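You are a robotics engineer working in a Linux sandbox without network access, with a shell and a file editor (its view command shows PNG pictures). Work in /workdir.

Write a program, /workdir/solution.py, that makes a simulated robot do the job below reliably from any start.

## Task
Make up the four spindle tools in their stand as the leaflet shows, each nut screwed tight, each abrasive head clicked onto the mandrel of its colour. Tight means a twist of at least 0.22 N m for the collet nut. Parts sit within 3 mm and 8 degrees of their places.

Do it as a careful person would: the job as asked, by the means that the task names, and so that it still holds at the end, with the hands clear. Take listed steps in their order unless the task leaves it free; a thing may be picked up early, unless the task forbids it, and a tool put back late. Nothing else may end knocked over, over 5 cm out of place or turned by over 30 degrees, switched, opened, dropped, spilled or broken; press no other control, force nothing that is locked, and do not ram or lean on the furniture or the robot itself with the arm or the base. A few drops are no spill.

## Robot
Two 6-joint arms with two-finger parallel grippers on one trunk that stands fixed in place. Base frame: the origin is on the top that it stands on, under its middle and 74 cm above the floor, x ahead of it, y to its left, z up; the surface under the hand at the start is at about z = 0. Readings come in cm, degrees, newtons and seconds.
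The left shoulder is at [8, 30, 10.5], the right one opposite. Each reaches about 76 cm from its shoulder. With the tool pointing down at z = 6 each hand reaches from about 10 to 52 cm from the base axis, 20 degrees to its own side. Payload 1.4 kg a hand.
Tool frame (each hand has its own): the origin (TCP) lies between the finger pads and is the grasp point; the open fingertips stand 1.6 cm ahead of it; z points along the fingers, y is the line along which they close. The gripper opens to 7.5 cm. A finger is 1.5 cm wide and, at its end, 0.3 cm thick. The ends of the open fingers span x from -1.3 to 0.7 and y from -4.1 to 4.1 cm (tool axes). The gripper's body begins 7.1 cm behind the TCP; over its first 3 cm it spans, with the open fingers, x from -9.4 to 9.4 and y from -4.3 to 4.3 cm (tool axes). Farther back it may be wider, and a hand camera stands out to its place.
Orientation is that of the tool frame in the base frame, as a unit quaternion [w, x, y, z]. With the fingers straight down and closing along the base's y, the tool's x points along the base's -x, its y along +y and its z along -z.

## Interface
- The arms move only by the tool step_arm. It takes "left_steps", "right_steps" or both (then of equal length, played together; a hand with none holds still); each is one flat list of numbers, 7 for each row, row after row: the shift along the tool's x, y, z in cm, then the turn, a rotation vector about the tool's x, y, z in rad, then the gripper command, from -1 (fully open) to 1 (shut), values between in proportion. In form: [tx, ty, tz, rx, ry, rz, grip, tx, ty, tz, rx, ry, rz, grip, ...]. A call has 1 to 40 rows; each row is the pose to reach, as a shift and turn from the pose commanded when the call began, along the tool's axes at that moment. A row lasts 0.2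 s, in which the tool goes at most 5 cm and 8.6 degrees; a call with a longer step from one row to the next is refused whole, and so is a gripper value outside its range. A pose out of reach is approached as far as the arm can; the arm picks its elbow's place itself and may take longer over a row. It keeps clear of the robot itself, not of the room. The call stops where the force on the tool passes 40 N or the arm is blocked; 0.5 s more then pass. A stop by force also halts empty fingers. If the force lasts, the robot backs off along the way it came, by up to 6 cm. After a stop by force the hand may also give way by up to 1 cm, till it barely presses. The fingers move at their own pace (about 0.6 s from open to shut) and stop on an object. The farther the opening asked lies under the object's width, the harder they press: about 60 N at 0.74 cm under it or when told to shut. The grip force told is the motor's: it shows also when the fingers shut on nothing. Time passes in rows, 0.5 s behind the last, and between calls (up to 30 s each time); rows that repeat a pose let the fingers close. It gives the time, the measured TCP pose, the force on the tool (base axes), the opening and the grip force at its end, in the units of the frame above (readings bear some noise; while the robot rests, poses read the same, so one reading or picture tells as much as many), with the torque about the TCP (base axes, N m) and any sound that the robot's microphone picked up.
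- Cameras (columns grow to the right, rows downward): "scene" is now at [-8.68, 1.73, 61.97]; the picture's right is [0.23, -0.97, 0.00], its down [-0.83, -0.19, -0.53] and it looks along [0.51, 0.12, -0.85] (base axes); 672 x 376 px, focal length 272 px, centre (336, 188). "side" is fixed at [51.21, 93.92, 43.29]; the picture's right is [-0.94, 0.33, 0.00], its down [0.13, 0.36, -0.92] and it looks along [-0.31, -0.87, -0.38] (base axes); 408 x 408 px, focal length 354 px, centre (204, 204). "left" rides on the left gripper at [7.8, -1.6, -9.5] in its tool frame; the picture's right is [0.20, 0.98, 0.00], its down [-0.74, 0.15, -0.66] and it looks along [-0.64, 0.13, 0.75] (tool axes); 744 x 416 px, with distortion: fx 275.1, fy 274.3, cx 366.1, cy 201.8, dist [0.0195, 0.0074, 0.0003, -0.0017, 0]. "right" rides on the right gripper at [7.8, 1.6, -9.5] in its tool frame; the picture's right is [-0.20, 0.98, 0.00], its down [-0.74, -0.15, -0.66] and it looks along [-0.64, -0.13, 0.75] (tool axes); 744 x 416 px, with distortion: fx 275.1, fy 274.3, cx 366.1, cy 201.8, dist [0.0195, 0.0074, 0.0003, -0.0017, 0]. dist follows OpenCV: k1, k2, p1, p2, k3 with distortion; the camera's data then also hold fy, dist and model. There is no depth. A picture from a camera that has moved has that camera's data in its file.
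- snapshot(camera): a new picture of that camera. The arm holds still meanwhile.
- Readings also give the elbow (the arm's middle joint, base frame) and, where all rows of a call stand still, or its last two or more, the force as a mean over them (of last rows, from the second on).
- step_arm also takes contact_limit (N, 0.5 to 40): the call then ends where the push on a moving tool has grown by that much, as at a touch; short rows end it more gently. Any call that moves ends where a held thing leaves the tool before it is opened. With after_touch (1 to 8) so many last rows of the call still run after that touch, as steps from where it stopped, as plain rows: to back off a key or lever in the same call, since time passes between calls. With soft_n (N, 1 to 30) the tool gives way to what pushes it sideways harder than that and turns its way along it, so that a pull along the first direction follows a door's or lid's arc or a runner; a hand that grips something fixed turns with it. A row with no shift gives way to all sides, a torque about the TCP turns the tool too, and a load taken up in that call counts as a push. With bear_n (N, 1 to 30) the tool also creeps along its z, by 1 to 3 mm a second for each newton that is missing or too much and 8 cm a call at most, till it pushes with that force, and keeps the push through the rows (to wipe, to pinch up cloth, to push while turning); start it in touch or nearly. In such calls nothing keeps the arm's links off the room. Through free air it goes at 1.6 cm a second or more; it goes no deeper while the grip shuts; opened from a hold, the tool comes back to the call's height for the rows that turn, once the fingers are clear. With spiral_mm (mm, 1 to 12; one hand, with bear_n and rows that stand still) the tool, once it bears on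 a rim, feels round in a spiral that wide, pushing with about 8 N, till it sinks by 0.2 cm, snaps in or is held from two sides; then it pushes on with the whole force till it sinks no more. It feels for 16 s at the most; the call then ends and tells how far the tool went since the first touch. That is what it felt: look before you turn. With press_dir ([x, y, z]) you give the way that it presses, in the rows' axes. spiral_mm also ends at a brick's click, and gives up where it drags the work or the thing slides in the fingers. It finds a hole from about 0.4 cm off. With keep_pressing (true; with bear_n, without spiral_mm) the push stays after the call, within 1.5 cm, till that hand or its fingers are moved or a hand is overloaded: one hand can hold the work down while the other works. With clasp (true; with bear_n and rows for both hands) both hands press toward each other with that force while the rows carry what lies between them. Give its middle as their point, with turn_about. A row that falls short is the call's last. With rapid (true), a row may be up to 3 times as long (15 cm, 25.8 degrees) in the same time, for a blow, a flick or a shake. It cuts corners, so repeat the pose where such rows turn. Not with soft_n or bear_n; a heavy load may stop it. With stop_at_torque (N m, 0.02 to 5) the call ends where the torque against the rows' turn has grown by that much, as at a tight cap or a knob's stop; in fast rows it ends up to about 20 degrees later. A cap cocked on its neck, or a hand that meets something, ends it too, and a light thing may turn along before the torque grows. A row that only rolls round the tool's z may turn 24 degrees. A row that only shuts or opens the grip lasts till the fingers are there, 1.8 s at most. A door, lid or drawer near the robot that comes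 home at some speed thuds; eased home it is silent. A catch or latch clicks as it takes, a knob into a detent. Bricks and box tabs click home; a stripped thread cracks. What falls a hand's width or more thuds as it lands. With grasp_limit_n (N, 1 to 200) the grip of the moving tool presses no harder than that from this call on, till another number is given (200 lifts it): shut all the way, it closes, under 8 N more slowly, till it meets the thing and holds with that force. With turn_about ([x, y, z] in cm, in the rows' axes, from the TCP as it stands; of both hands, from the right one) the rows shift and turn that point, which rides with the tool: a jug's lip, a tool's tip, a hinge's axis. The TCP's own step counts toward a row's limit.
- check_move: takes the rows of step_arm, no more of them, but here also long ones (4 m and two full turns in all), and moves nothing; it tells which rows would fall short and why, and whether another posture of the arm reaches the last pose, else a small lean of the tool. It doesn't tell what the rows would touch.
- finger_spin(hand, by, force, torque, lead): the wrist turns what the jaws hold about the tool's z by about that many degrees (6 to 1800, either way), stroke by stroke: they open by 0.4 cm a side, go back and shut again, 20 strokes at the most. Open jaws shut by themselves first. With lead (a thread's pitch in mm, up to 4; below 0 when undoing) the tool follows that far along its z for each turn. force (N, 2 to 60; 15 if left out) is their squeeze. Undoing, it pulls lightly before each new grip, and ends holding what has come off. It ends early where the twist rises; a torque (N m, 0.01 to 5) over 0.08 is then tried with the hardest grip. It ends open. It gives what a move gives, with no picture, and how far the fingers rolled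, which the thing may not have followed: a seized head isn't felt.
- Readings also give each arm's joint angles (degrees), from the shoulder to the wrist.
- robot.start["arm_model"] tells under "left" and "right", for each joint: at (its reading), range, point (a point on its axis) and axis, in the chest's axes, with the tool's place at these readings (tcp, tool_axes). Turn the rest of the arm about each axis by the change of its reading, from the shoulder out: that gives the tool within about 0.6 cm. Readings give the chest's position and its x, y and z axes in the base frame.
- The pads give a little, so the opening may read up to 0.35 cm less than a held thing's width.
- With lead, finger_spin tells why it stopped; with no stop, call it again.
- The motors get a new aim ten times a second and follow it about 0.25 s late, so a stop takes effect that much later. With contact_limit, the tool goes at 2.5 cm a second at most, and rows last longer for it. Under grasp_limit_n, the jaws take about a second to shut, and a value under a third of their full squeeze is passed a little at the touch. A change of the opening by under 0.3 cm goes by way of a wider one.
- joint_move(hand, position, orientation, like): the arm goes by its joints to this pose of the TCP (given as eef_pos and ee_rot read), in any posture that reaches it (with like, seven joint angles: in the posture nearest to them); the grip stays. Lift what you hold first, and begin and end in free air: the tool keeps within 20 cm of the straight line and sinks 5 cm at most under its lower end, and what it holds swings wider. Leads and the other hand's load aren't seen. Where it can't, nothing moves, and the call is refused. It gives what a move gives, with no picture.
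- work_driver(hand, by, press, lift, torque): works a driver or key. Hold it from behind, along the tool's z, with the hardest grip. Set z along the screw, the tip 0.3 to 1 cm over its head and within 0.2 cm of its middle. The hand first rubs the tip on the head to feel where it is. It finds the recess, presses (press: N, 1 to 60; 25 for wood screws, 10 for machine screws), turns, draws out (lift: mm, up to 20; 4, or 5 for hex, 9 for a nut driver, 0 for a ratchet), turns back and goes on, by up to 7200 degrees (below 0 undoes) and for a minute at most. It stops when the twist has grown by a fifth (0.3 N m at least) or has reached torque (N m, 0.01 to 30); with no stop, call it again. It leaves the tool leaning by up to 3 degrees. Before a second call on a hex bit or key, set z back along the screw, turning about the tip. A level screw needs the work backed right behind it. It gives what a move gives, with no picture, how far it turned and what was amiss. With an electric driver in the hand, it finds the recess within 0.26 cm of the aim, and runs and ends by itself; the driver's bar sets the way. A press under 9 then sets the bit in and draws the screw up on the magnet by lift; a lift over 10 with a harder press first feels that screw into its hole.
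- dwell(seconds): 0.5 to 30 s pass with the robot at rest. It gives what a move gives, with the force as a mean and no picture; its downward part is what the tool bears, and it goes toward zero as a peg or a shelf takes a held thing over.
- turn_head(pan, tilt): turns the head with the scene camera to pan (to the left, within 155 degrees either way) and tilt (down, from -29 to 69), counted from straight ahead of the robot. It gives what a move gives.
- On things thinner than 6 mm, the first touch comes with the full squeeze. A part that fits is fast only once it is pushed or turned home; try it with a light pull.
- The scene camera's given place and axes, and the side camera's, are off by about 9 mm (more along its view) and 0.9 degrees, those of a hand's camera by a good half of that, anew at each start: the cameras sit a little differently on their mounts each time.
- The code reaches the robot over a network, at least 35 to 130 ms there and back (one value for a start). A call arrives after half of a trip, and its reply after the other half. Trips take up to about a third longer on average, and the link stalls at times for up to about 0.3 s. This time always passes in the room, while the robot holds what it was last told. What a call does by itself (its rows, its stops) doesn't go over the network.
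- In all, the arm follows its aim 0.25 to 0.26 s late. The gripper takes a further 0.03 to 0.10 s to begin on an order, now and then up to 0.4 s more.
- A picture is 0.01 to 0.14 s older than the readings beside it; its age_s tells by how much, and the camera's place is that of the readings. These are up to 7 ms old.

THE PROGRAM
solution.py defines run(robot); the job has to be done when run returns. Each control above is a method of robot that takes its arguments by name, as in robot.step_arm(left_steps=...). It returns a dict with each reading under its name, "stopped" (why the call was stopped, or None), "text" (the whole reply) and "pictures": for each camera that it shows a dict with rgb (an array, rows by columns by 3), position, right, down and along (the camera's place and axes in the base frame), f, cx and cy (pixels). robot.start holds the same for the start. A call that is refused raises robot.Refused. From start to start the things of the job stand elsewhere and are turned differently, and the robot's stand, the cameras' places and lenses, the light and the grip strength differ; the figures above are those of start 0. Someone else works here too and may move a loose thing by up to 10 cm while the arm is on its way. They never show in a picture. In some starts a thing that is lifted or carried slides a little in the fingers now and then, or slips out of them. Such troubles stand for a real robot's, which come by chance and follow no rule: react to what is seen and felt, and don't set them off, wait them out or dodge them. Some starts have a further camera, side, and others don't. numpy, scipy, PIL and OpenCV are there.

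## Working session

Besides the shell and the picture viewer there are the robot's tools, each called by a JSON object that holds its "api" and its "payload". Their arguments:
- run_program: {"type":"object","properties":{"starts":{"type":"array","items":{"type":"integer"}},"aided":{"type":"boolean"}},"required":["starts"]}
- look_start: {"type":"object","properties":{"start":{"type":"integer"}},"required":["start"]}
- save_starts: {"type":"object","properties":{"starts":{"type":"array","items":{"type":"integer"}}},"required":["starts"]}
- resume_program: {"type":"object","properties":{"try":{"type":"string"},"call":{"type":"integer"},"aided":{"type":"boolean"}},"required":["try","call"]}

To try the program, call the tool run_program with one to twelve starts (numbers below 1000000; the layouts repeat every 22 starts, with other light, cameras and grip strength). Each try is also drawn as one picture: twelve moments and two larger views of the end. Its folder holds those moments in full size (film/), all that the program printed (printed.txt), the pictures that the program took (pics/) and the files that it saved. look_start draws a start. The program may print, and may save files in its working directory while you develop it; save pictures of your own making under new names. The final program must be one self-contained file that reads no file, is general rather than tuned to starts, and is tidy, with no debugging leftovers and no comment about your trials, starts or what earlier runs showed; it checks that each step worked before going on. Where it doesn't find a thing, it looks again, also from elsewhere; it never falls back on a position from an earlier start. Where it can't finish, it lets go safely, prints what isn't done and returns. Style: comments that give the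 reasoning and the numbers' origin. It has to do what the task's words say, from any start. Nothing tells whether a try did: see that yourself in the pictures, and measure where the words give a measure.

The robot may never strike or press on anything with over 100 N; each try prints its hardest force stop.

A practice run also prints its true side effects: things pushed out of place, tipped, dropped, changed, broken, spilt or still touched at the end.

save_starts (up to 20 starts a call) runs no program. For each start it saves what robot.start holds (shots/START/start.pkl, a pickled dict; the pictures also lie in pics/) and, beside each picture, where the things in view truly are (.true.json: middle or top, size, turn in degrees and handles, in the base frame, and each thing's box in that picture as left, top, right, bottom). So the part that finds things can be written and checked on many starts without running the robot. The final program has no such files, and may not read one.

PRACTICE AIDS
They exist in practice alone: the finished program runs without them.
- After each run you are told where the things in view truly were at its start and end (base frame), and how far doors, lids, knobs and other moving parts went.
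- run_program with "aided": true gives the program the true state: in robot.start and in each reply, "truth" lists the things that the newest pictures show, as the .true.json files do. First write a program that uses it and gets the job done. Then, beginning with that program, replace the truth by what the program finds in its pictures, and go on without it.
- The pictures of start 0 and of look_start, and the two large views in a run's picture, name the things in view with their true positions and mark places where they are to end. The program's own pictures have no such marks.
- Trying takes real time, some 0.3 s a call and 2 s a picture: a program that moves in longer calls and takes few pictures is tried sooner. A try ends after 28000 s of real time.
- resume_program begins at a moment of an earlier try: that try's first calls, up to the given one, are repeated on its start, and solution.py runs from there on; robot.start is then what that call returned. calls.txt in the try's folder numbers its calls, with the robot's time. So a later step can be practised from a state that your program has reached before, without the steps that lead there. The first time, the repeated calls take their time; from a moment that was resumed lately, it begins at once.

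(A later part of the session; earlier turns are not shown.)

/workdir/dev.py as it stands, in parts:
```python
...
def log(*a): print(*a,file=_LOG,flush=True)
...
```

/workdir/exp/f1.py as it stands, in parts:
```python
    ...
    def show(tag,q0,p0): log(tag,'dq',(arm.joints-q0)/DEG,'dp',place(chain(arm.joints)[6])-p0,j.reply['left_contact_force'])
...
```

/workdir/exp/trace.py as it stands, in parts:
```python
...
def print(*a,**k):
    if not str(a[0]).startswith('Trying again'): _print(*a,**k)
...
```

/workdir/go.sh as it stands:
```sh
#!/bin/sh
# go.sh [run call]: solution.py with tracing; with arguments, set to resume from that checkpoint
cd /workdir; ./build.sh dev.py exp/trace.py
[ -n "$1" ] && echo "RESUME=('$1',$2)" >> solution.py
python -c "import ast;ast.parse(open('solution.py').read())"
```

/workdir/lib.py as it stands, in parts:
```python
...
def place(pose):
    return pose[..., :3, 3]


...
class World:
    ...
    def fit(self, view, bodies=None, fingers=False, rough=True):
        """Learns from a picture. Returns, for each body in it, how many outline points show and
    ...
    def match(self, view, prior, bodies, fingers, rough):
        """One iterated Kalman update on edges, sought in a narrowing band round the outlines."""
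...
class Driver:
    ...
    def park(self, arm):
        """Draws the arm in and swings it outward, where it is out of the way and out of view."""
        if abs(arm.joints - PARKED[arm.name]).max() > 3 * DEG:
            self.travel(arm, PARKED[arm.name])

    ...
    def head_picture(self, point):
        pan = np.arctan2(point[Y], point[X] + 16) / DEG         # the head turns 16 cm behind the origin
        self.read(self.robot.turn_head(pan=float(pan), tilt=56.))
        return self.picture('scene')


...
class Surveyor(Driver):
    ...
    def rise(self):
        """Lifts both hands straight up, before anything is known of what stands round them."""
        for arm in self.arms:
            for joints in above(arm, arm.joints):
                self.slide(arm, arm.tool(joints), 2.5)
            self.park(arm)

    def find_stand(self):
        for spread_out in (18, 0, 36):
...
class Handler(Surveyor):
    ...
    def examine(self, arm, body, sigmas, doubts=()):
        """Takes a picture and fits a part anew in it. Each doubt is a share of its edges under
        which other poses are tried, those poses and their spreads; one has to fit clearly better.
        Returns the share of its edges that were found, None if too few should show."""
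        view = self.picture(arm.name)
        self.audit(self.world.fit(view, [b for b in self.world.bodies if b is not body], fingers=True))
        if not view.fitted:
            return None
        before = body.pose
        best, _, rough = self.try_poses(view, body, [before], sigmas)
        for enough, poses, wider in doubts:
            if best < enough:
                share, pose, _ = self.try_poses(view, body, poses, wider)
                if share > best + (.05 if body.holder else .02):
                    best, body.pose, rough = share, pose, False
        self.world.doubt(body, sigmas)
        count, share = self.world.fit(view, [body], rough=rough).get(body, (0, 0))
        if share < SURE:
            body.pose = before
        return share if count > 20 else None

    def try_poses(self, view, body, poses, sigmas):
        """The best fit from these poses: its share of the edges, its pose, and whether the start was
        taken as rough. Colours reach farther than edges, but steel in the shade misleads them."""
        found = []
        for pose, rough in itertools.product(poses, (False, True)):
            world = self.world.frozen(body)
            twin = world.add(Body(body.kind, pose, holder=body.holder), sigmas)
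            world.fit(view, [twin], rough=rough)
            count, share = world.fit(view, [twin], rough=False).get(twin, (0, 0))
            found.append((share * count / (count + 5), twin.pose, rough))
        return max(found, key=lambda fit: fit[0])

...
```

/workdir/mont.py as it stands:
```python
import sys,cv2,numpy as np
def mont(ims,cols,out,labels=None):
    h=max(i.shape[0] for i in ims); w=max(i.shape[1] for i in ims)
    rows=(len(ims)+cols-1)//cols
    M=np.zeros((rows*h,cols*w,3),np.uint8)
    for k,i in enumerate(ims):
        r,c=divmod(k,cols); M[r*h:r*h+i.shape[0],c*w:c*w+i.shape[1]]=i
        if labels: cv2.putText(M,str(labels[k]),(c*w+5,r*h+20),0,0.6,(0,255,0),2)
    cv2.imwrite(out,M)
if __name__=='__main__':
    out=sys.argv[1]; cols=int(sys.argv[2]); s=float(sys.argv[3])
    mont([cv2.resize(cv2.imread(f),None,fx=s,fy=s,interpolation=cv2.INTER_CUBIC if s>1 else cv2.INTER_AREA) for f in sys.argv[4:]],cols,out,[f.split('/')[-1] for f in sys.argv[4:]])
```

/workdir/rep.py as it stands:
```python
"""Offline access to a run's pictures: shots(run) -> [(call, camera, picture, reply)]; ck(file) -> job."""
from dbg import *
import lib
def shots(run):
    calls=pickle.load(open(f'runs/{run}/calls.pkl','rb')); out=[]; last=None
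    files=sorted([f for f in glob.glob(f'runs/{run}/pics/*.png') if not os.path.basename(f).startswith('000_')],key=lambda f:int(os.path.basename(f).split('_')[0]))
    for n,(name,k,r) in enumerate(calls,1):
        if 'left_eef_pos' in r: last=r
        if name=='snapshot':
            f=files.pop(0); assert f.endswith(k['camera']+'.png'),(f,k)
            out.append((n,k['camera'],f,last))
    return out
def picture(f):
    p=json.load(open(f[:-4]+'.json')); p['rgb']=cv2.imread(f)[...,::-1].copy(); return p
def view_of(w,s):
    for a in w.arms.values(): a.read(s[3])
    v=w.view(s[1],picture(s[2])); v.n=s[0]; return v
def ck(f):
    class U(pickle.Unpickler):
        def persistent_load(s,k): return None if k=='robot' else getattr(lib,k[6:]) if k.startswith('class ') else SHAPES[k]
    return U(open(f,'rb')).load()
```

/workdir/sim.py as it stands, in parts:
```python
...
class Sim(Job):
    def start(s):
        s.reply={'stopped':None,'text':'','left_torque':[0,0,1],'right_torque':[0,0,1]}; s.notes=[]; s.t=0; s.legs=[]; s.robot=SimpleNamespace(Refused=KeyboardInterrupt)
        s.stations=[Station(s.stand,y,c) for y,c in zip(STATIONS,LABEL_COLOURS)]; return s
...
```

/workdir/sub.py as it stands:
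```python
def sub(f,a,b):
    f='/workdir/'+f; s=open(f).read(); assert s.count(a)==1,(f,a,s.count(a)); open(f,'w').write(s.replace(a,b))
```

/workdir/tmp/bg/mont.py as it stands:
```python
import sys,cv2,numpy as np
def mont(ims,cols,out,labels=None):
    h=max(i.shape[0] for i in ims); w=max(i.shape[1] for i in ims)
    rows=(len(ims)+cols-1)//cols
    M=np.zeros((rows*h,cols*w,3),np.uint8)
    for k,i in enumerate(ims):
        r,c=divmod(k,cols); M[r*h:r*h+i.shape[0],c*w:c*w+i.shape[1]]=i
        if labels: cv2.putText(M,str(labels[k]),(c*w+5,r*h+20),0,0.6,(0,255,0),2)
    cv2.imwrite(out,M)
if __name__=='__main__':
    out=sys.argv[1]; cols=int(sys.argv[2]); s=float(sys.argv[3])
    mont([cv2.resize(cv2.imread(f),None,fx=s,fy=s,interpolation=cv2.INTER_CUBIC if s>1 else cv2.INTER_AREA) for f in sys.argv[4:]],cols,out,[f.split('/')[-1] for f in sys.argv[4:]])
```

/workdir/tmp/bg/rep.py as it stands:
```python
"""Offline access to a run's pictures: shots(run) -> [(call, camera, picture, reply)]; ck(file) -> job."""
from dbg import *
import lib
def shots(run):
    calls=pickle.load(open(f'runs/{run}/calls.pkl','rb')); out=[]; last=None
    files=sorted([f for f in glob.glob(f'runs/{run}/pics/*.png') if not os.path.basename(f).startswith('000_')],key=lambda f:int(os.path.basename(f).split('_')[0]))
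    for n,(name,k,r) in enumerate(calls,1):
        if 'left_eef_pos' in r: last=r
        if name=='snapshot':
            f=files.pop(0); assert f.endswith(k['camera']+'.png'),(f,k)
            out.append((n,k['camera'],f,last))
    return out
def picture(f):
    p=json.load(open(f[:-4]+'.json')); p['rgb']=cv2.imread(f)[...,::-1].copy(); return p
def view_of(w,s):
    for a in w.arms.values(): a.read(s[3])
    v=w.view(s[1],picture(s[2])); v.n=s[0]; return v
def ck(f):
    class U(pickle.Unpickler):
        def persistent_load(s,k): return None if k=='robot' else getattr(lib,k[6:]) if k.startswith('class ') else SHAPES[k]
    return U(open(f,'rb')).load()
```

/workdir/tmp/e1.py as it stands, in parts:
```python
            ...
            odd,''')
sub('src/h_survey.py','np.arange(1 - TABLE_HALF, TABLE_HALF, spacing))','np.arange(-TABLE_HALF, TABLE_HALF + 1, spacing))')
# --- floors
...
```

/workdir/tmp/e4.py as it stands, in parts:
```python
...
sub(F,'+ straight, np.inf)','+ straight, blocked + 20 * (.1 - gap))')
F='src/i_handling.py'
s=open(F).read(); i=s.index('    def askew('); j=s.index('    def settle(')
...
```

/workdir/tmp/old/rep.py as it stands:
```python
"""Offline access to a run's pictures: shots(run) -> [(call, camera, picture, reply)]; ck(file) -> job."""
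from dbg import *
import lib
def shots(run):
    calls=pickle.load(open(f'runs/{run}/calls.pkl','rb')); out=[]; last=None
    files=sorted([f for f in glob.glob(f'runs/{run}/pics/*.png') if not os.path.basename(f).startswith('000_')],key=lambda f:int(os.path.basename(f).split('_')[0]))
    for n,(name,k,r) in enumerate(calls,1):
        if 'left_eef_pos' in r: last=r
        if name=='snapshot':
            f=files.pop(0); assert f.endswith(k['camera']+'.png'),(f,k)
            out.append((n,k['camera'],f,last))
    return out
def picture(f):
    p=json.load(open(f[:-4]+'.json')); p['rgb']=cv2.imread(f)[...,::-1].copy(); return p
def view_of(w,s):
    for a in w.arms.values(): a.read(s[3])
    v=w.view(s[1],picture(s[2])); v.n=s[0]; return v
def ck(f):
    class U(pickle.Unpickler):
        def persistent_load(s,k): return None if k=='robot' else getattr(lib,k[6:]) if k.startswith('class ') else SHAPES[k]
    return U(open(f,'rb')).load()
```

```bash
cd /workdir && cat exp/trace.py | head -150; cat tr.sh lg.sh; ls runs | tail -30
```

```text
# ---- tracing of the job (practice only)
import resource
TROUBLES=[]
def _wrap(cls,name,after=None,before=None):
    f=getattr(cls,name)
    def g(s,*a,**k):
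        if before: before(s,*a,**k)
        t=time.process_time(); r=f(s,*a,**k)
        if after: after(s,r,time.process_time()-t,*a,**k)
        return r
    setattr(cls,name,g)
def L(s,*a): log(f'[{s.robot.n} t{s.robot.t:.0f}]',*a)
def FT(s,arm): r=s.reply; n=arm.name; return f"w{arm.width} F{r[n+'_contact_force']} T{r[n+'_torque']}"
def _init(s,*a):
    Exception.__init__(s,*a); f=sys._getframe(1); j=f.f_locals.get('self'); n=getattr(getattr(j,'robot',None),'n',0)
    TROUBLES.append(f'{n}:{a[0][:60]}'); log(f'TROUBLE [{n}]',*a)
Trouble.__init__=_init
Trouble.__reduce__=lambda s:(str,(s.args[0],))
def stock(s): log('STOCK',' | '.join(f'{b.kind} {pstr(b.pose)}' for b in s.world.bodies),'MISSING',s.missing())
_wrap(Job,'survey',lambda s,r,t:(stock(s),L(s,f'survey cpu {t:.0f}')))
_wrap(Job,'find_fixtures',before=lambda s:checkpoint(s,'survey',True))
_wrap(Job,'restock',before=lambda s:s.missing() and L(s,'RESTOCK',s.missing(),[pstr(b.pose) for b in s.lost]))
_wrap(Job,'take_stock',lambda s,r,t,*a:L(s,'stock taken; missing',s.missing()))
_wrap(Job,'lose',before=lambda s,b:(L(s,'LOSE',b.kind,pstr(s.world.pose_of(b))),TROUBLES.append(f'{s.robot.n}:lose {b.kind}')))
_wrap(Job,'plan_leg',lambda s,r,t,b,*a,**k:L(s,f"leg {b.kind} {pstr(b.pose)} {r.arm.name} lean{np.arctan2(*(-inverse(r.grasp)[[X,Z],Z]))/DEG:.0f} cost {r.cost:.1f}",'' if r.last else 'RELAY' if r.square else f'ASKEW {np.arcsin(abs(r.grasp[Z,Y]))/DEG:.0f} w{r.width:.1f}',f'cpu{t:.1f}'))
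_wrap(Job,'examine',lambda s,r,t,arm,b,sig,poses=():(L(s,f"see {b.kind}{' H' if b.holder else ''} {pstr(b.pose)} share {r if r is None else round(r,2)}",'-> '+pstr(s.world.pose_of(b)) if b.holder else '','tries',np.array(TRIES[:10])),TRIES.clear()))
TRIES=[]
_wrap(Job,'set_down',before=lambda s,arm,p:L(s,'SET DOWN',pstr(p)))
_wrap(Job,'try_poses',lambda s,r,t,*a:TRIES.append(r[0]))
_wrap(Job,'take',lambda s,r,t,leg:L(s,'took',pstr(leg.body.pose),FT(s,leg.arm)))
_wrap(Job,'press',lambda s,r,t,arm,*a:L(s,'pressed',a,pstr(s.world.pose_of(arm.load)),FT(s,arm)),lambda s,arm,*a:L(s,'press from',pstr(s.world.pose_of(arm.load)),FT(s,arm)))
_wrap(Job,'insert',lambda s,r,t,arm,st,leg:L(s,'INSERT',leg.body.kind,r,pstr(s.world.pose_of(leg.body)),'seat',pstr(st.seat(len(st.parts))),FT(s,arm)))
_wrap(Job,'seated',lambda s,r,t,arm,st,b:L(s,'SEATED',b.kind,r,place(b.pose)-place(st.seat(len(st.parts))),f'tilt {tilt_of(b.pose)/DEG:.1f}'))
_wrap(Job,'plan_strokes',lambda s,r,t,n:L(s,'strokes',r[0].name,len(r[1]),f'lean{180-tilt_of(r[1][0])/DEG:.0f} cpu{t:.1f}'))
_wrap(Job,'screw',lambda s,r,t,st:L(s,'TIGHT',place(st.parts[NUT].pose)-place(st.parts[CHUCK].pose)),lambda s,st:checkpoint(s,'screw'))
_wrap(Job,'next_leg',before=lambda s,st:checkpoint(s,'leg'))
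def _rows(s,r,t,arm,q,**o):
    if 'stop_at_torque' in o or (len(q)==3 and not o and not arm.load and arm.width<4.4 and s.opening[arm]==0): L(s,'  twist',bool(r),pstr(arm.tool()),FT(s,arm))
_wrap(Job,'rows',_rows)
_print=print
def print(*a,**k):
    if not str(a[0]).startswith('Trying again'): _print(*a,**k)
def run(robot):
    spy=Spy(robot); job=None
    try:
        if RESUME:
            f=glob.glob(f'/workdir/runs/{RESUME[0]}/*_{RESUME[1]}.ck')[0]; job=restore(f,spy); spy.n=RESUME[1]; job.finish()
        elif SURVEY: job=Job(spy); job.survey(); checkpoint(job,'surveyed'); print('missing',job.missing(),[b.kind for b in job.world.bodies if b.kind not in NEEDED])
        else: job=Job(spy); job.work()
    except Overtime: print('OVERTIME')
    except Exception: print(traceback.format_exc()[-700:]); log(traceback.format_exc())
    pickle.dump(spy.calls,open('calls.pkl','wb'))
    if job and getattr(job,'stations',0): stock(job); print('parts',[len(s.parts) for s in job.stations],'tight',sum(s.tight for s in job.stations))
    print(f'calls {spy.n} cpu={time.process_time():.0f} rss={resource.getrusage(0).ru_maxrss//1000}',len(TROUBLES),'troubles',TROUBLES[:5])
import glob
RESUME=SURVEY=None
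#!/bin/sh
# tr.sh run from to [width]: log lines between two call numbers
./lg.sh $1 ${4:-200} | awk -v a=$2 -v b=$3 '{ if (match($0,/\[[0-9]+/) && RSTART<12) n=substr($0,RSTART+1,RLENGTH-1)+0; if (n>=a && n<=b) print }' | grep -v '^CHECKPOINT\|^STOCK' | sed -e 's/  tries.*//; s/ tries.*//; s/ cpu[0-9.]*$//'
#!/bin/sh
# lg.sh run: the log without the picture lines
grep -v '^  \[[0-9]*\] \(left\|right\|scene\|side\)' /workdir/runs/$1/log.txt | sed -e "s/the force on the tool changed by as much as was asked; the commanded pose now lies on the row's line, as far along as the tool got/TOUCH/g" | cut -c1-${2:-260}
029_start27
029_start31
029_start32
029_start33
029_start34
029_start36
030_start24
030_start26
030_start28
030_start35
030_start37
030_start39
030_start42
030_start43
031_start112
031_start114
031_start116
031_start118
031_start123
031_start125
031_start127
031_start131
032_start44
032_start51
032_start59
032_start60
032_start62
032_start63
032_start64
032_start65
```

```bash
cd /workdir && cat > tmp/doubts.py <<'EOF'
import re,glob,collections
import numpy as np
out=collections.defaultdict(list)
for f in sorted(glob.glob('/workdir/runs/03[12]_*/log.txt')+glob.glob('/workdir/runs/029_*/log.txt')):
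    for line in open(f):
        m=re.match(r'\[(\d+) t\d+\] see ([a-z ]+?)( H)? [\(\[].*tries \[(.*?)\]',line)
        if not m: continue
        t=np.array(m[4].split(),float)
        if len(t)>1:
            d=t[1:].max()-t[0]
            out[m[2],bool(m[3])].append((d,t[0],f.split('/')[-2],m[1]))
for k,v in sorted(out.items()):
    th=.05 if k[1] else .02
    won=[(round(d,2),round(b,2),r[4:],c) for d,b,r,c in v if d>th]
    print(k,len(v),'won',len(won),'narrow',[w for w in won if w[0]<.08][:14] if not k[1] else '')
EOF
python tmp/doubts.py; grep -m3 'see chuck' runs/032_start59/log.txt
```

```text
('blue mandrel', False) 11 won 0 narrow []
('blue mandrel', True) 84 won 7 narrow 
('chuck', False) 224 won 58 narrow [(np.float64(0.06), np.float64(0.79), 'start23', '97'), (np.float64(0.02), np.float64(0.85), 'start25', '94'), (np.float64(0.03), np.float64(0.81), 'start25', '161'), (np.float64(0.04), np.float64(0.85), 'start27', '67'), (np.float64(0.05), np.float64(0.8), 'start31', '129'), (np.float64(0.04), np.float64(0.26), 'start31', '151'), (np.float64(0.06), np.float64(0.76), 'start31', '203'), (np.float64(0.04), np.float64(0.85), 'start31', '213'), (np.float64(0.04), np.float64(0.85), 'start31', '238'), (np.float64(0.07), np.float64(0.77), 'start114', '117'), (np.float64(0.02), np.float64(0.85), 'start114', '140'), (np.float64(0.03), np.float64(0.86), 'start116', '68'), (np.float64(0.05), np.float64(0.87), 'start118', '67'), (np.float64(0.06), np.float64(0.84), 'start118', '138')]
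('chuck', True) 340 won 14 narrow 
('collet', False) 106 won 24 narrow [(np.float64(0.05), np.float64(0.5), 'start23', '229'), (np.float64(0.04), np.float64(0.69), 'start114', '262'), (np.float64(0.07), np.float64(0.67), 'start125', '246'), (np.float64(0.06), np.float64(0.61), 'start131', '260'), (np.float64(0.03), np.float64(0.67), 'start131', '263')]
('collet', True) 334 won 20 narrow 
('disc pad', False) 53 won 12 narrow [(np.float64(0.05), np.float64(0.62), 'start34', '713'), (np.float64(0.07), np.float64(0.56), 'start36', '772'), (np.float64(0.02), np.float64(0.65), 'start127', '690'), (np.float64(0.05), np.float64(0.61), 'start51', '699'), (np.float64(0.06), np.float64(0.62), 'start62', '735')]
('disc pad', True) 98 won 7 narrow 
('felt bob', False) 21 won 4 narrow [(np.float64(0.03), np.float64(0.62), 'start27', '717'), (np.float64(0.03), np.float64(0.36), 'start127', '804')]
('felt bob', True) 77 won 6 narrow 
('flap wheel', False) 32 won 3 narrow [(np.float64(0.04), np.float64(0.61), 'start34', '738'), (np.float64(0.02), np.float64(0.77), 'start36', '722')]
('flap wheel', True) 92 won 13 narrow 
('nut', False) 33 won 3 narrow [(np.float64(0.02), np.float64(0.84), 'start27', '605'), (np.float64(0.04), np.float64(0.79), 'start27', '607')]
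('nut', True) 313 won 3 narrow 
('red mandrel', False) 24 won 2 narrow []
('red mandrel', True) 92 won 13 narrow 
('router bit', False) 7 won 5 narrow [(np.float64(0.07), np.float64(0.14), 'start112', '510'), (np.float64(0.03), np.float64(0.56), 'start131', '345')]
('router bit', True) 87 won 29 narrow 
('yellow mandrel', False) 5 won 1 narrow [(np.float64(0.06), np.float64(0.64), 'start131', '415')]
('yellow mandrel', True) 83 won 13 narrow 
[69 t193] see chuck (16.10,34.07,0.00) t0.0 y16.9 share 0.97  tries [0.94 0.72 0.93]
[71 t195] see chuck (16.11,34.07,0.00) t0.1 y17.3 share 0.97  tries [0.95 0.79 0.95]
[75 t204] see chuck (16.11,34.14,0.00) t0.1 y13.3 share 0.95  tries [0.91 0.69 0.92]
```

```bash
cd /workdir && python - <<'EOF'
from sub import sub
sub('src/i_handling.py','''        best, _, rough = self.try_poses(view, body, [before], sigmas)
        for enough, poses, wider in doubts:
            if best < enough:
                share, pose, _ = self.try_poses(view, body, poses, wider)
                if share > best + (.05 if body.holder else .02):
''','''        best, _, rough, shown = self.try_poses(view, body, [before], sigmas)
        # Of a part that is mostly hidden, two outline points more or less are mere chance.
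        margin = max(.05 if body.holder else .02, 2 / max(shown, 20))
        for enough, poses, wider in doubts:
            if best < enough:
                share, pose, _, _ = self.try_poses(view, body, poses, wider)
                if share > best + margin:
''')
sub('src/i_handling.py','''        """The best fit from these poses: its share of the edges, its pose, and whether the start was
        taken as rough. Colours reach farther than edges, but steel in the shade misleads them."""''',
'''        """The best fit from these poses: its share of the edges, its pose, whether the start was
        taken as rough, and how many outline points show. Both kinds of start are tried: colours
        reach farther than edges, but steel in the shade misleads them."""''')
sub('src/i_handling.py','''twin.pose, rough))''','''twin.pose, rough, count))''')
sub('src/h_survey.py','''            self.park(arm)
        if 'side' in self.robot.start['pictures']:''','''            self.park(arm)
        self.world.fit(self.head_picture(place(self.stand.pose)))
        if 'side' in self.robot.start['pictures']:''')
EOF
grep -n "try_poses" src/*.py *.py exp/*.py | grep -v '^lib.py\|^solution.py'; cat replay.py | head -50
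```

```text
src/i_handling.py:185:        best, _, rough, shown = self.try_poses(view, body, [before], sigmas)
src/i_handling.py:190:                share, pose, _, _ = self.try_poses(view, body, poses, wider)
src/i_handling.py:199:    def try_poses(self, view, body, poses, sigmas):
held.py:24:            sh,pose,_=job.try_poses(v,b,[p0@shift(-UP*s)],IN_HAND); out.append((sh,-place(inverse(p0)@pose)[Z],pose))
exp/trace.py:29:_wrap(Job,'try_poses',lambda s,r,t,*a:TRIES.append(r[0]))
"""replay.py RUN LASTCALL [checkpoint call]: runs solution.py against a recorded try (smoke test); log in tmp/replay/"""
import sys,os,pickle,glob,json,cv2,runpy,shutil
run,last=sys.argv[1],int(sys.argv[2]); D=f'/workdir/runs/{run}'
calls=pickle.load(open(f'{D}/calls.pkl','rb'))
files=sorted([f for f in glob.glob(f'{D}/pics/*.png') if not os.path.basename(f).startswith('000_')],key=lambda f:int(os.path.basename(f).split('_')[0]))
pics=dict(zip([n for n,c in enumerate(calls) if c[0]=='snapshot'],files))
class Done(BaseException): pass
class R:
    Refused=RuntimeError
    start=pickle.load(open(f"/workdir/shots/{int(run.split('start')[1])%22}/start.pkl",'rb'))
    n=int(sys.argv[3]) if len(sys.argv)>3 else 0
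    reply=start
    def step_arm(s,**k):
        if s.n>=last: raise Done
        if calls[s.n][0]!='snapshot': s.reply=calls[s.n][2]; s.n+=1
        return s.reply
    turn_head=dwell=step_arm
    def snapshot(s,camera):
        while calls[s.n][0]!='snapshot' or calls[s.n][1]['camera']!=camera:
            if calls[s.n][0]!='snapshot': s.reply=calls[s.n][2]
            s.n+=1
            if s.n>=last: raise Done
        f=sys._getframe(1)
        while not hasattr(f.f_locals.get('self'),'planner'): f=f.f_back
        f.f_locals['self'].read(s.reply)
        p=json.load(open(pics[s.n][:-4]+'.json')); p['rgb']=cv2.imread(pics[s.n])[...,::-1].copy(); s.n+=1
        return {'pictures':{camera:p},'text':'','stopped':None}
shutil.rmtree('/workdir/tmp/replay',ignore_errors=True); os.makedirs('/workdir/tmp/replay'); os.chdir('/workdir/tmp/replay')
G=runpy.run_path('/workdir/solution.py')
if len(sys.argv)>3: G['run'].__globals__['RESUME']=(run,R.n)
try: G['run'](R())
except Done: print('replayed')
```

```bash
cd /workdir && cat src/e_search.py
```

```text
# ---------------------------------------------------------------------------------------------
# Finding things: a pose is scored by how much better the pictures' colours are explained with
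# the body there than without it.
# ---------------------------------------------------------------------------------------------

def even_directions(count):
    z = (np.arange(count) + .5) / count * 2 - 1
    angle = np.arange(count) * np.pi * (3 - np.sqrt(5))
    return np.c_[np.sqrt(1 - z * z) * np.cos(angle), np.sqrt(1 - z * z) * np.sin(angle), z]


SIGHTS = even_directions(160)
TABLE_FRONT, TABLE_BACK, TABLE_HALF = -6, 77, 64            # the stand is in the middle of its length


def probes_of(shape):
    """For each line of sight: points spread over what shows, their materials, and the area that
    each stands for. Felt tells little, so it gets few points."""
    if shape.probes is None:
        centre, radius = shape.ball
        random, count, found = np.random.default_rng(0), 64 if radius < 6 else 200, []
        for sight in SIGHTS:
            across = np.linalg.svd(sight[None])[2][1:]
            flat = (shape.points - centre) @ across.T
            aims = centre + random.uniform(flat.min(0), flat.max(0), (12 * count, 2)) @ across
            rays = Rays(centre + 200 * sight, unit(aims - centre - 200 * sight), table=False)
            rays.add(shape, np.eye(4))
            hits = np.flatnonzero(rays.index == 0)
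            rarity = np.where(rays.material[hits] == MATERIAL.felt, 6, 1)
            kept = np.resize(np.flatnonzero(np.arange(len(hits)) % rarity == 0), count)
            area = np.ptp(flat, axis=0).prod() * len(hits) / len(aims)
            found.append((rays.points()[hits[kept]], rays.material[hits[kept]],
                          area * rarity[kept] / rarity[kept].mean()))
        shape.probes = [np.array(part) for part in zip(*found)]
    return shape.probes


def resting(shape, x, y, floor, tilt, heading, spin):
    """Poses with the shape's middle over (x, y) and its lowest point at the floor's height."""
    poses = turn(Z, heading) @ turn(Y, tilt) @ turn(Z, spin - heading)
    lowest = (poses[..., Z, :3] @ shape.points[::2].T).min(-1)
    middle = poses[..., :3, :3] @ shape.ball[0]
    poses[..., :3, 3] = np.stack([x - middle[..., X], y - middle[..., Y], floor - lowest], -1)
    return poses


def end_for_end(shape, pose):
    return pose @ shift(UP * shape.height) @ turn(X, np.pi)


def heights(x, y, bodies):
    """The height of whatever is uppermost at these places."""
    eye = np.array([np.mean(x), np.mean(y), 900.])
    return Rays(eye, unit(np.c_[x, y, 0 * x] - eye), [(b, b.pose) for b in bodies]).points()[:, Z]


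class Search:
    STRIDE = 3                              # pixels between the rays that draw the known scene

    def __init__(self, world, views):
        self.world, self.drawn = world, {}
        for view in views:
            scene = world.frozen().stage(view)
            rays = self.drawn[view] = view.cast(view.lattice(self.STRIDE), scene)
            x, y, _ = rays.points().T
            middle = next((place(b.pose)[Y] for b in world.bodies if b.kind == 'stand'), y)
            rays.material[(rays.index < 0) & (x > TABLE_BACK)] = MATERIAL.wall
            beyond = (x < TABLE_FRONT) | (abs(y - middle) > TABLE_HALF)
            rays.material[(rays.index < 0) & beyond] = MATERIAL.room

    def add(self, body):
        for rays in self.drawn.values():
            rays.add(body.shape, body.pose)

    def sample(self, view, points):
        """At points: whether the view shows them, their colour cells, and the material known there."""
        rays, pixels = self.drawn[view], view.project(points)
        columns, rows = (view.size - 1 - self.STRIDE // 2) // self.STRIDE + 1
        cell = np.clip((pixels + .5) / self.STRIDE, 0, (columns - 1, rows - 1)).astype(np.int32)
        ray = cell[..., 1] * columns + cell[..., 0]
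        shown = view.shows(pixels) & (rays.material[ray] != MATERIAL.robot)
        shown &= norm(points - rays.eye) < rays.depth[ray] + .5
        return shown, view.cells_at(pixels), rays.material[ray]

    def gain(self, shape, poses, rough=False):
        """For each pose the gain in log odds times area, and the area that showed. Rough poses
        get fewer probes, and are forgiven for those that miss."""
        points, materials, areas = probes_of(shape)
        probes, worst = (points.shape[1] // 3, -1) if rough else (None, -4)
        gain, area = np.zeros(len(poses)), np.zeros(len(poses))
        middles = carry(poses, shape.ball[0][None])[:, 0]
        for view, rays in self.drawn.items():
            distance = norm(rays.eye - middles)
            near = view.shows(view.project(middles), -view.focal[0] * shape.ball[1] / distance[:, None])
            near = np.flatnonzero(near)
            for batch in np.array_split(near, len(near) // 3000 + 1):
                sight = np.einsum('nij,ni->nj', poses[batch, :3, :3], rays.eye - middles[batch])
                sight = (sight @ SIGHTS.T).argmax(1)
                shown, cells, known = self.sample(view, carry(poses[batch], points[sight, :probes]))
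                material = materials[sight, :probes]
                # Felt stands out against blue only, and far views blur.
                shown &= (material != MATERIAL.felt) | (known == MATERIAL.blue)
                weight = shown * areas[sight, :probes] * np.minimum(1, 40 / distance[batch, None])
                odds = np.clip(ODDS[material, cells] - ODDS[known, cells], worst, 4)
                gain[batch] += (weight * odds).mean(1)
                area[batch] += weight.mean(1)
        return gain, area

    def oddness(self, x, y, z):
        """The share of the views in which a point has a colour that the known scene lacks."""
        points, odd, seen = np.stack(np.broadcast_arrays(x, y, z), -1), 0, 0
        for view in self.drawn:
            shown, cells, known = self.sample(view, points)
            shown &= known != MATERIAL.room
            odd, seen = odd + shown * (ODDS[known, cells] < 2), seen + shown
        return odd / np.maximum(seen, 1)

    def polish(self, shape, start, scatter):
        """Climbs from the arguments of resting() to the best pose nearby."""
        best, scatter = np.array(start, float), np.array(scatter, float)
        for count in (300, 200, 120, 120, 120, 120, 120, 120):
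            tries = best + self.world.random.normal(size=(count, 6)) * scatter
            tries[:, 2] = np.maximum(tries[:, 2], 0)
            elite = tries[np.argsort(-self.gain(shape, resting(shape, *tries.T))[0])[:12]]
            best, scatter = elite.mean(0), .7 * elite.std(0) + .35 * scatter
        return self.rate(shape, resting(shape, *best))

    def rate(self, shape, pose):
        gain, area = self.gain(shape, pose[None])
        return SimpleNamespace(pose=pose, gain=gain[0], merit=gain[0] / (area[0] + .5))

    def best(self, shape, starts, scatter, count):
        """The best few distinct poses, each polished, from many rows of arguments of resting()."""
        if not len(starts):
            return []
        gain, found = self.gain(shape, resting(shape, *starts.T), rough=True)[0], []
        for _ in range(count):
            start = starts[gain.argmax()]
            if gain.max() <= 0:
                break
            found.append(self.polish(shape, start, scatter))
            if 0 < start[3] < np.pi:        # it lies, and may do so end for end
                found.append(self.polish(shape, start + (0, 0, 0, 0, np.pi, 0), scatter))
            gain[norm(starts[:, :2] - start[:2]) < 3] = 0
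            apart = gaps(starts[:, None, :3] + UP * .5, 0, [(shape, found[-1].pose)], -FAR)
            gain[apart < .15 * shape.radius] = 0
        return sorted(found, key=lambda f: -f.gain)

    def fixtures(self, kind):
        """Candidates for a fixture, which stands flat and turned no more than 40 degrees."""
        shape = SHAPES[kind]
        x, y = grid(np.arange(10, 75, 1.5), np.arange(-70, 70, 1.5))
        odd = self.oddness(x, y, shape.height * .6) > .4
        k, spin = grid(np.flatnonzero(odd), np.arange(-40, 41, 8) * DEG)
        found = self.best(shape, np.c_[x[k], y[k], np.zeros((len(k), 3)), spin], (1, 1, 0, 0, 0, .07), 4)
        # A place that shows in many views gains most; one that fits has the best merit.
        return sorted((f for f in found if f.merit > 1), key=lambda f: -f.merit**3 * f.gain)

    def flutes_up(self, pose):
        """The router bit's pose, end for end if need be. Its outline is the same both ways, but
        the flutes on its top 3 cm glint and mottle, while the shank is smooth."""
        along, across = grid(np.r_[.7:2.6:.15, 6.4:8.3:.15], (-.2, 0, .2))
        mottle = np.zeros(2)
        for view in self.drawn:
            sideways = unit(np.cross(axis_of(pose), place(view.pose - pose)))
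            points = place(pose) + np.outer(along, axis_of(pose)) + np.outer(across, sideways)
            shown = self.sample(view, points)[0].reshape(2, -1, 3)
            shown = shown[:, 1:] & shown[:, :-1]
            if shown.mean((1, 2)).min() > .4:
                column, row = np.clip(view.project(points) + .5, 0, view.size - 1).astype(int).T
                steps = abs(np.diff(view.rgb[row, column].mean(1).reshape(2, -1, 3), axis=1))
                mottle += [np.percentile(end[seen], 70) for end, seen in zip(steps, shown)]
        return end_for_end(SHAPES['router bit'], pose) if mottle[0] > 1.5 * mottle[1] else pose

    def check(self, kind, pose, sigmas):
        """Fits a candidate's edges in its nearest views. Gives the body and the share that held."""
        world = self.world.frozen()
        body = world.add(Body(kind, pose), sigmas)
        probes = carry(pose, body.shape.points[::len(body.shape.points) // 30 + 1])
        views = [view for view in self.drawn if self.sample(view, probes)[0].mean() > .6]
        views = sorted(views, key=lambda view: norm(place(view.pose) - place(pose)))[:3]
        for view in views[::-1]:
            world.fit(view, [body])
        fits = [world.fit(view, [body]).get(body, (0, 0)) for view in views]
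        counts, shares = np.transpose(fits + [(1, 0)])
        return body, counts @ shares / counts.sum()

    def parts(self, kind, count, x, y, tumbled=False, likely=()):
        """Candidates for a loose part over these points or at likely poses, best first. Only a
        part that has tumbled may stand on its head."""
        shape = SHAPES[kind]
        floor = heights(x, y, [b for b in self.world.bodies if b.kind in LANDMARKS])
        if kind == 'felt bob':              # only a sliver of its hub stands out: try everywhere
            k, tilt = grid(np.arange(len(x)), (0, np.pi)[:1 + tumbled])
            found = self.best(shape, np.c_[x[k], y[k], floor[k], tilt, 0 * k, 0 * k], (.4, .4, 0, 0, 0, 0), 5)
        else:
            odd = self.oddness(x, y, floor + .6 * shape.height)
            k, tilt = grid(np.flatnonzero(odd > .2), (0, np.pi)[:1 + tumbled])
            starts = np.c_[x[k], y[k], floor[k] + .2, tilt, 0 * k, 0 * k]
            found = self.best(shape, starts, (.5, .5, .4, .12, 1.5, 1.5), count + 2)
        odd = self.oddness(x, y, floor + .8 * shape.radius)
        k, heading = grid(np.flatnonzero(odd > .4), np.arange(0, 360, 30) * DEG)
        tilt, wobble = (90, 0) if kind == 'felt bob' else (84, 1)       # its hub does not tell its tilt
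        starts = np.c_[x[k], y[k], floor[k], 0 * k + tilt * DEG, heading, heading]
        lying = self.best(shape, starts, (.5, .5, .1 * wobble, .2 * wobble, .2, 1.), count // 2 + 2)
        if kind == 'felt bob' and tumbled and lying:                    # nor which way it points
            hub = place(lying[0].pose @ shift(UP * .7))
            swings = shift(hub) @ turn(Z, np.arange(20, 360, 20) * DEG) @ shift(-hub)
            likely = [*likely, *swings @ lying[0].pose]
        found += lying + [self.rate(shape, pose) for pose in likely]
        found = [f for f in found if f.merit > .4 and (tumbled or tilt_of(f.pose) < 120 * DEG)]
        for f in found:
            f.body, f.share = self.check(kind, *at_rest(kind, f.pose, self.world.bodies))
        return sorted(found, key=lambda f: -f.merit * f.share**3 * f.gain**.3)


def floors(body, others):
    """The heights of the table and the fixtures, pegs aside, under a part and just round it."""
    angles = np.arange(0, 360, 30) * DEG
    x, y = (body.middle()[:2] + (body.shape.radius + .3) * np.c_[np.cos(angles), np.sin(angles)]).T
    flat = (MATERIAL.blue, MATERIAL.grey)
    slabs = [Body(b.kind, b.pose, Shape(*[s for s in b.shape.solids if s.material in flat]))
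             for b in others if b.kind in LANDMARKS]
    return np.unique(heights(x, y, slabs).round(1))


def laid_flat(body, others):
    """A picture tells the height of a thin shank only to half its width. So unless it lies
    across a step it is taken to be flat on what is under it, its own y axis level."""
    line = carry(body.pose, np.outer(np.linspace(.05, .95, 12), UP * body.shape.height))
    (x, y, z), heading = body.middle(), np.arctan2(body.pose[Y, Z], body.pose[X, Z])
    under = heights(line[:, X], line[:, Y], [b for b in others if b.kind in LANDMARKS])
    under[under > line[:, Z] + .6] = 0      # that is over it, or beside it
    floor = under.max()
    carried = min(under[:6].max(), under[6:].max()) > floor - .1
    if carried and abs(z - body.shape.radius - floor) < .7 and abs(body.pose[Z, Z]) < .17:
        return resting(body.shape, x, y, floor, np.pi / 2, heading, heading), spread(.25, .02, .3, 8)
    level = shift(place(body.pose)) @ turn(Z, heading) @ turn(Y, tilt_of(body.pose))
    sunk = max(-carry(level, body.shape.points)[:, Z].min(), 0)
    return shift(UP * sunk) @ level, spread(.25, .2, 4, 8)


def at_rest(kind, pose, others):
    """A rough pose of a loose part put straight if it stands, and the spreads of its errors."""
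    if kind in (*SHANKS.values(), 'felt bob') and abs(pose[Z, Z]) < .7:
        return laid_flat(Body(kind, pose), others)
    if tilt_of(pose) > 9 * DEG:
        return pose, spread(.25, .2, 4, 8)
    body, z = Body(kind, pose), place(pose)[Z]
    floor = min(floors(body, others), key=lambda floor: abs(floor - z))
    pose = shift((*body.middle()[:2], floor if floor < 1 and z < 2 else z)) @ turn(Z, heading_of(pose))
    return pose, spread(.25, .01, .2, 15) if place(pose)[Z] < .1 else spread(.25, .1, 1.5, 15)
```

```bash
cd /workdir && export OMP_NUM_THREADS=1 && sed -i 's/sh,pose,_=job/sh,pose,_,_=job/' held.py && ./go.sh && time python replay.py 029_start25 40; tail -3 tmp/replay/log.txt | cut -c1-200; f=$(ls runs/032_start59/leg_*.ck | head -3); echo $f; awk 'length>110' src/*.py | wc -l
```

```text
replayed
  [35] left  0.03/0.11 
  [38] right  2.54/2.51 sta920:0.86 blo164:0.98 finH136:0.18 finH148:0.07
  [40] right  0.39/0.26 sta1027:0.74 blo218:0.99 finH149:0.66 finH156:0.83
runs/032_start59/leg_105.ck runs/032_start59/leg_124.ck runs/032_start59/leg_142.ck
0
real	0m5.880s
user	0m5.497s
sys	0m0.204s
```

```bash
cd /workdir && export OMP_NUM_THREADS=1 && ls runs/032_start59/*.ck | head -8; ./lg.sh 032_start59 160 | grep -n CHECKPOINT | head -4; n=$(ls runs/032_start59/leg_*.ck | sed 's/.*leg_//; s/.ck//' | sort -n | head -1); echo first leg $n; time python replay.py 032_start59 90 $n; grep -v '^  \[' tmp/replay/log.txt | cut -c1-170 | head -30
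```

```text
runs/032_start59/leg_105.ck
runs/032_start59/leg_124.ck
runs/032_start59/leg_142.ck
runs/032_start59/leg_162.ck
runs/032_start59/leg_184.ck
runs/032_start59/leg_189.ck
runs/032_start59/leg_208.ck
runs/032_start59/leg_227.ck
1:CHECKPOINT survey call 67 t=159 cpu=8
11:CHECKPOINT leg call 67 t=159 cpu=53
17:CHECKPOINT leg call 73 t=200 cpu=57
39:CHECKPOINT leg call 105 t=251 cpu=66
first leg 67
calls 67 cpu=0 rss=138 0 troubles []
real	0m0.604s
user	0m0.453s
sys	0m0.101s
```

```bash
cd /workdir && export OMP_NUM_THREADS=1 && time python replay.py 032_start59 84 73; grep -v '^  \[' tmp/replay/log.txt | cut -c1-170 | head -14; ./tr.sh 032_start59 73 84 170 | head -14
```

```text
replayed
CHECKPOINT leg call 73 t=0 cpu=0
[73 t0] leg chuck (16.11,34.07,0.00) t0.1 y17.3 left lean24 cost 1.9  cpu0.2
[75 t204] see chuck (16.11,34.14,0.00) t0.1 y13.3 share 0.95  tries [0.91 0.69 0.92]
[77 t207] see chuck (15.20,33.29,0.80) t0.1 y5.4 share 0.9  tries [0.79 0.84 0.82]
[77 t207] leg chuck (15.20,33.29,0.80) t0.1 y5.4 left lean20 cost 2.3  cpu0.2
[79 t210] see chuck (15.17,33.33,0.79) t0.6 y4.3 share 1.0  tries [0.84 0.21 0.87]
TROUBLE [83] the fingers met something on the way to the chuck
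CHECKPOINT leg call 84 t=212 cpu=6
[84 t212] leg chuck (15.17,33.33,0.79) t0.6 y4.3 left lean4 cost 6.0  cpu0.2
[84 t212] leg chuck (19.54,23.24,0.82) t0.5 y-87.3 left lean24 cost 1.4  cpu0.2
[86 t212] see chuck (19.63,23.25,0.85) t0.2 y-86.1 share 0.96  tries [0.92 0.45 0.87]
[73 t200] leg chuck (16.11,34.07,0.00) t0.1 y17.3 left lean24 cost 1.9 
[75 t204] see chuck (16.11,34.14,0.00) t0.1 y13.3 share 0.95
[77 t207] see chuck (15.20,33.29,0.80) t0.1 y5.4 share 0.9
[77 t207] leg chuck (15.20,33.29,0.80) t0.1 y5.4 left lean20 cost 2.3 
[79 t210] see chuck (15.16,33.31,0.78) t0.7 y123.2 share 1.0
[79 t210] leg chuck (15.16,33.31,0.78) t0.7 y123.2 left lean20 cost 2.1 
[81 t212] see chuck (15.14,33.33,0.77) t0.9 y124.5 share 1.0
real	0m8.483s
user	0m8.073s
sys	0m0.330s
```

```bash
cd /workdir && export OMP_NUM_THREADS=1 && sed -i 's/TRIES.append(r\[0\]))/TRIES.append(round(r[0],2)) or SHOWN.append(r[3]))\nSHOWN=[]/; s/np.array(TRIES\[:10\])),TRIES.clear())/np.array(TRIES[:10]),"n",SHOWN[:10]),TRIES.clear(),SHOWN.clear())/' exp/trace.py && sed -i 's/np.array(TRIES\[:10\]),"n",SHOWN\[:10\]/np.array(TRIES[:10]),"n",np.array(SHOWN[:10])/' exp/trace.py && ./go.sh && python replay.py 032_start59 80 73; grep -v '^  \[' tmp/replay/log.txt | cut -c1-170 | head -7; ls runs/032_start59/pics | sed -n 18,30p; cat crop.py
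```

```text
replayed
CHECKPOINT leg call 73 t=0 cpu=0
[73 t0] leg chuck (16.11,34.07,0.00) t0.1 y17.3 left lean24 cost 1.9  cpu0.1
[75 t204] see chuck (16.11,34.14,0.00) t0.1 y13.3 share 0.95  tries [0.91 0.69 0.92] n [128 133 129]
[77 t207] see chuck (15.20,33.29,0.80) t0.1 y5.4 share 0.9  tries [0.79 0.84 0.82] n [48 51 46]
[77 t207] leg chuck (15.20,33.29,0.80) t0.1 y5.4 left lean20 cost 2.3  cpu0.1
[79 t210] see chuck (15.17,33.33,0.79) t0.6 y4.3 share 1.0  tries [0.84 0.21 0.87] n [33 14 34]
018_scene.png
021_left.json
021_left.png
023_left.json
023_left.png
027_left.json
027_left.png
029_left.json
029_left.png
032_left.json
032_left.png
035_left.json
035_left.png
"""crop.py run x0 y0 x1 y1 scale cols calls... : overlays (1.5x coords /1.5) side by side -> tmp/a.png"""
import sys,glob,cv2
from mont import mont
run=sys.argv[1]; x0,y0,x1,y1=[int(1.5*float(a)) for a in sys.argv[2:6]]; s=float(sys.argv[6])/1.5; cols=int(sys.argv[7]); C=sys.argv[8:]
mont([cv2.resize(cv2.imread(glob.glob(f'runs/{run}/o{int(c):04d}_*.jpg')[0])[y0:y1,x0:x1],None,fx=s,fy=s,interpolation=cv2.INTER_CUBIC if s>1 else cv2.INTER_AREA) for c in C],cols,'tmp/a.png',C)
```

```bash
cd /workdir && python crop.py 032_start59 0 0 744 416 1 2 75 77 79 81
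```

```text
(no output)
```

View /workdir/tmp/a.png

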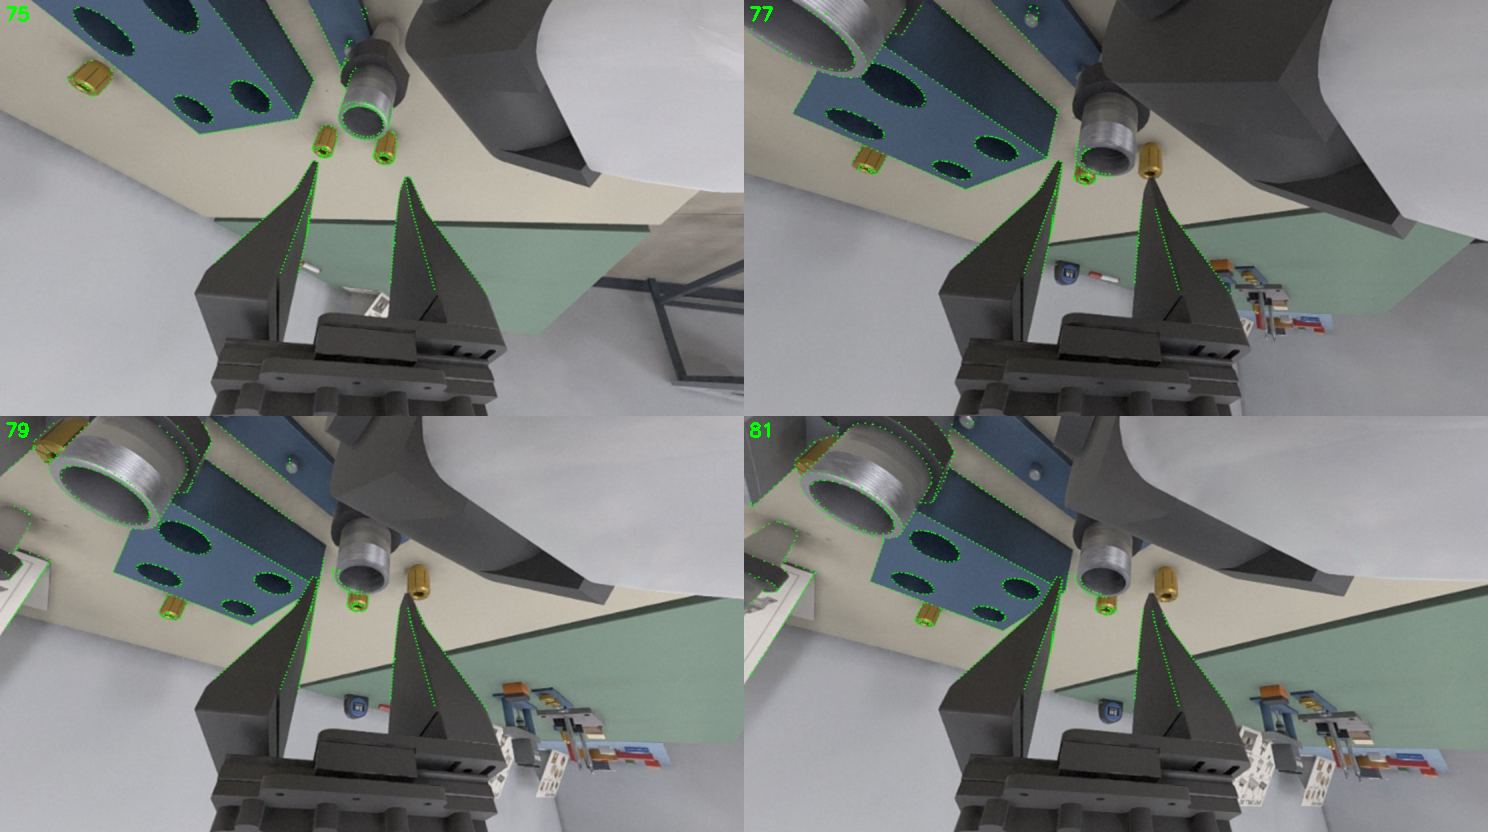

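```bash
cd /workdir && export OMP_NUM_THREADS=1 && python - <<'EOF'
from sub import sub
sub('src/i_handling.py','''        # Of a part that is mostly hidden, two outline points more or less are mere chance.
        margin = max(.05 if body.holder else .02, 2 / max(shown, 20))
''','''        # Three outline points more or less are mere chance, and no reason to give up a good fit.
        margin = max(.05 if body.holder else .02, 3 / shown if best > .75 else 0)
''')
EOF
./go.sh && python replay.py 032_start59 82 73; grep -v '^  \[' tmp/replay/log.txt | cut -c1-170 | head -8; python replay.py 032_start63 330 $(ls runs/032_start63/leg_*.ck | sed 's/.*leg_//; s/.ck//' | sort -n | awk '$1>200' | head -1); grep 'see ' tmp/replay/log.txt | cut -c1-190 | head -24
```

```text
replayed
CHECKPOINT leg call 73 t=0 cpu=0
[73 t0] leg chuck (16.11,34.07,0.00) t0.1 y17.3 left lean24 cost 1.9  cpu0.1
[75 t204] see chuck (16.11,34.14,0.00) t0.1 y13.3 share 0.95  tries [0.91 0.69 0.92] n [128 133 129]
[77 t207] see chuck (16.10,34.13,-0.00) t0.1 y13.2 share 0.9  tries [0.79 0.84 0.82] n [48 51 46]
TROUBLE [81] the fingers met something on the way to the chuck
CHECKPOINT leg call 82 t=210 cpu=4
[82 t210] leg chuck (16.10,34.13,-0.00) t0.1 y13.2 left lean8 cost 3.4  cpu0.2
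[84 t210] see chuck (16.07,34.09,-0.00) t0.1 y14.8 share 1.0  tries [0.87 0.84 0.87] n [34 32 33]
replayed
[211 t417] see collet (11.63,-10.18,0.00) t0.0 y23.7 share 0.95  tries [0.89] n [79]
[213 t419] see collet (11.61,-10.15,0.00) t0.0 y23.7 share 0.84  tries [0.78] n [116]
[220 t426] see collet H (0.67,0.00,3.73) t163.2 y-128.7 share 0.96 -> (11.47,-10.22,3.00) t0.5 y23.8 tries [0.91 0.92] n [114 114]
[222 t430] see collet H (0.69,0.00,3.72) t162.9 y-128.7 share 0.93 -> (32.80,-23.74,12.65) t0.5 y-39.7 tries [0.89 0.9 ] n [116 116]
[224 t432] see collet H (0.71,0.00,3.70) t162.8 y-128.7 share 0.93 -> (33.20,-23.81,11.72) t0.3 y-39.8 tries [0.89 0.89] n [117 114]
[226 t433] see collet H (0.73,0.00,3.69) t162.8 y-128.7 share 0.94 -> (33.20,-23.92,11.73) t0.3 y-39.8 tries [0.9  0.89] n [117 114]
[230 t438] see collet (33.17,-23.95,8.81) t0.1 y-39.7 share 0.89  tries [0.84] n [89]
[232 t440] see collet (50.96,-18.47,-0.00) t0.1 y20.4 share 0.87  tries [0.79] n [77]
[234 t442] see collet (50.83,-18.35,-0.00) t0.1 y20.4 share 0.81  tries [0.77] n [119]
[239 t448] see collet H (0.85,0.00,3.72) t159.8 y-179.9 share 0.89 -> (50.96,-18.55,2.85) t0.5 y20.2 tries [0.85 0.87] n [114 114]
[241 t451] see collet H (0.86,0.00,3.71) t159.7 y-179.9 share 0.93 -> (33.04,-30.64,12.73) t0.6 y0.3 tries [0.89 0.88] n [114 115]
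[244 t453] see collet H (0.87,0.00,3.71) t159.4 y-179.9 share 0.93 -> (33.14,-31.21,11.71) t0.1 y0.0 tries [0.89 0.89] n [114 117]
[248 t458] see collet (33.16,-31.18,8.83) t0.4 y0.1 share 0.84  tries [0.79] n [87]
[250 t461] see collet (20.12,-20.16,-0.01) t0.1 y-55.2 share 0.83  tries [0.77] n [88]
[252 t463] see collet (20.10,-20.16,-0.01) t0.1 y-55.2 share 0.81  tries [0.79] n [117]
[257 t469] see collet H (0.81,0.00,3.60) t160.1 y-127.6 share 0.92 -> (20.10,-20.20,3.30) t0.3 y-55.2 tries [0.88 0.91] n [113 115]
[259 t474] see collet H (0.83,0.01,3.61) t159.7 y-127.6 share 0.94 -> (33.00,-38.23,12.86) t0.3 y-70.9 tries [0.9  0.91] n [114 113]
[263 t478] see collet H (0.84,0.01,3.60) t159.6 y-127.5 share 0.94 -> (33.25,-38.45,11.69) t0.1 y-70.8 tries [0.9 0.9] n [114 115]
[266 t480] see collet H (0.84,0.01,3.60) t159.6 y-127.5 share 0.93 -> (33.11,-38.46,11.65) t0.2 y-70.9 tries [0.9 0.9] n [116 113]
[270 t485] see collet (33.14,-38.34,8.85) t0.1 y-70.8 share 0.84  tries [0.8] n [88]
[272 t488] see router bit (32.73,-59.50,0.38) t3.0 y-0.1 share 0.82  tries [0.64 0.75] n [56 55]
[274 t490] see router bit (32.68,-59.48,0.35) t2.9 y-0.1 share 0.94  tries [0.88] n [78]
[281 t498] see router bit H (2.43,-0.04,5.52) t149.5 y125.7 share 0.84 -> (32.46,-59.22,4.52) t4.0 y-0.1 tries [0.7 0.8] n [81 91]
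[283 t503] see router bit H (2.34,-0.04,5.80) t152.7 y126.7 share 0.88 -> (33.28,-16.52,12.94) t3.1 y70.1 tries [0.72 0.78] n [81 74]
```

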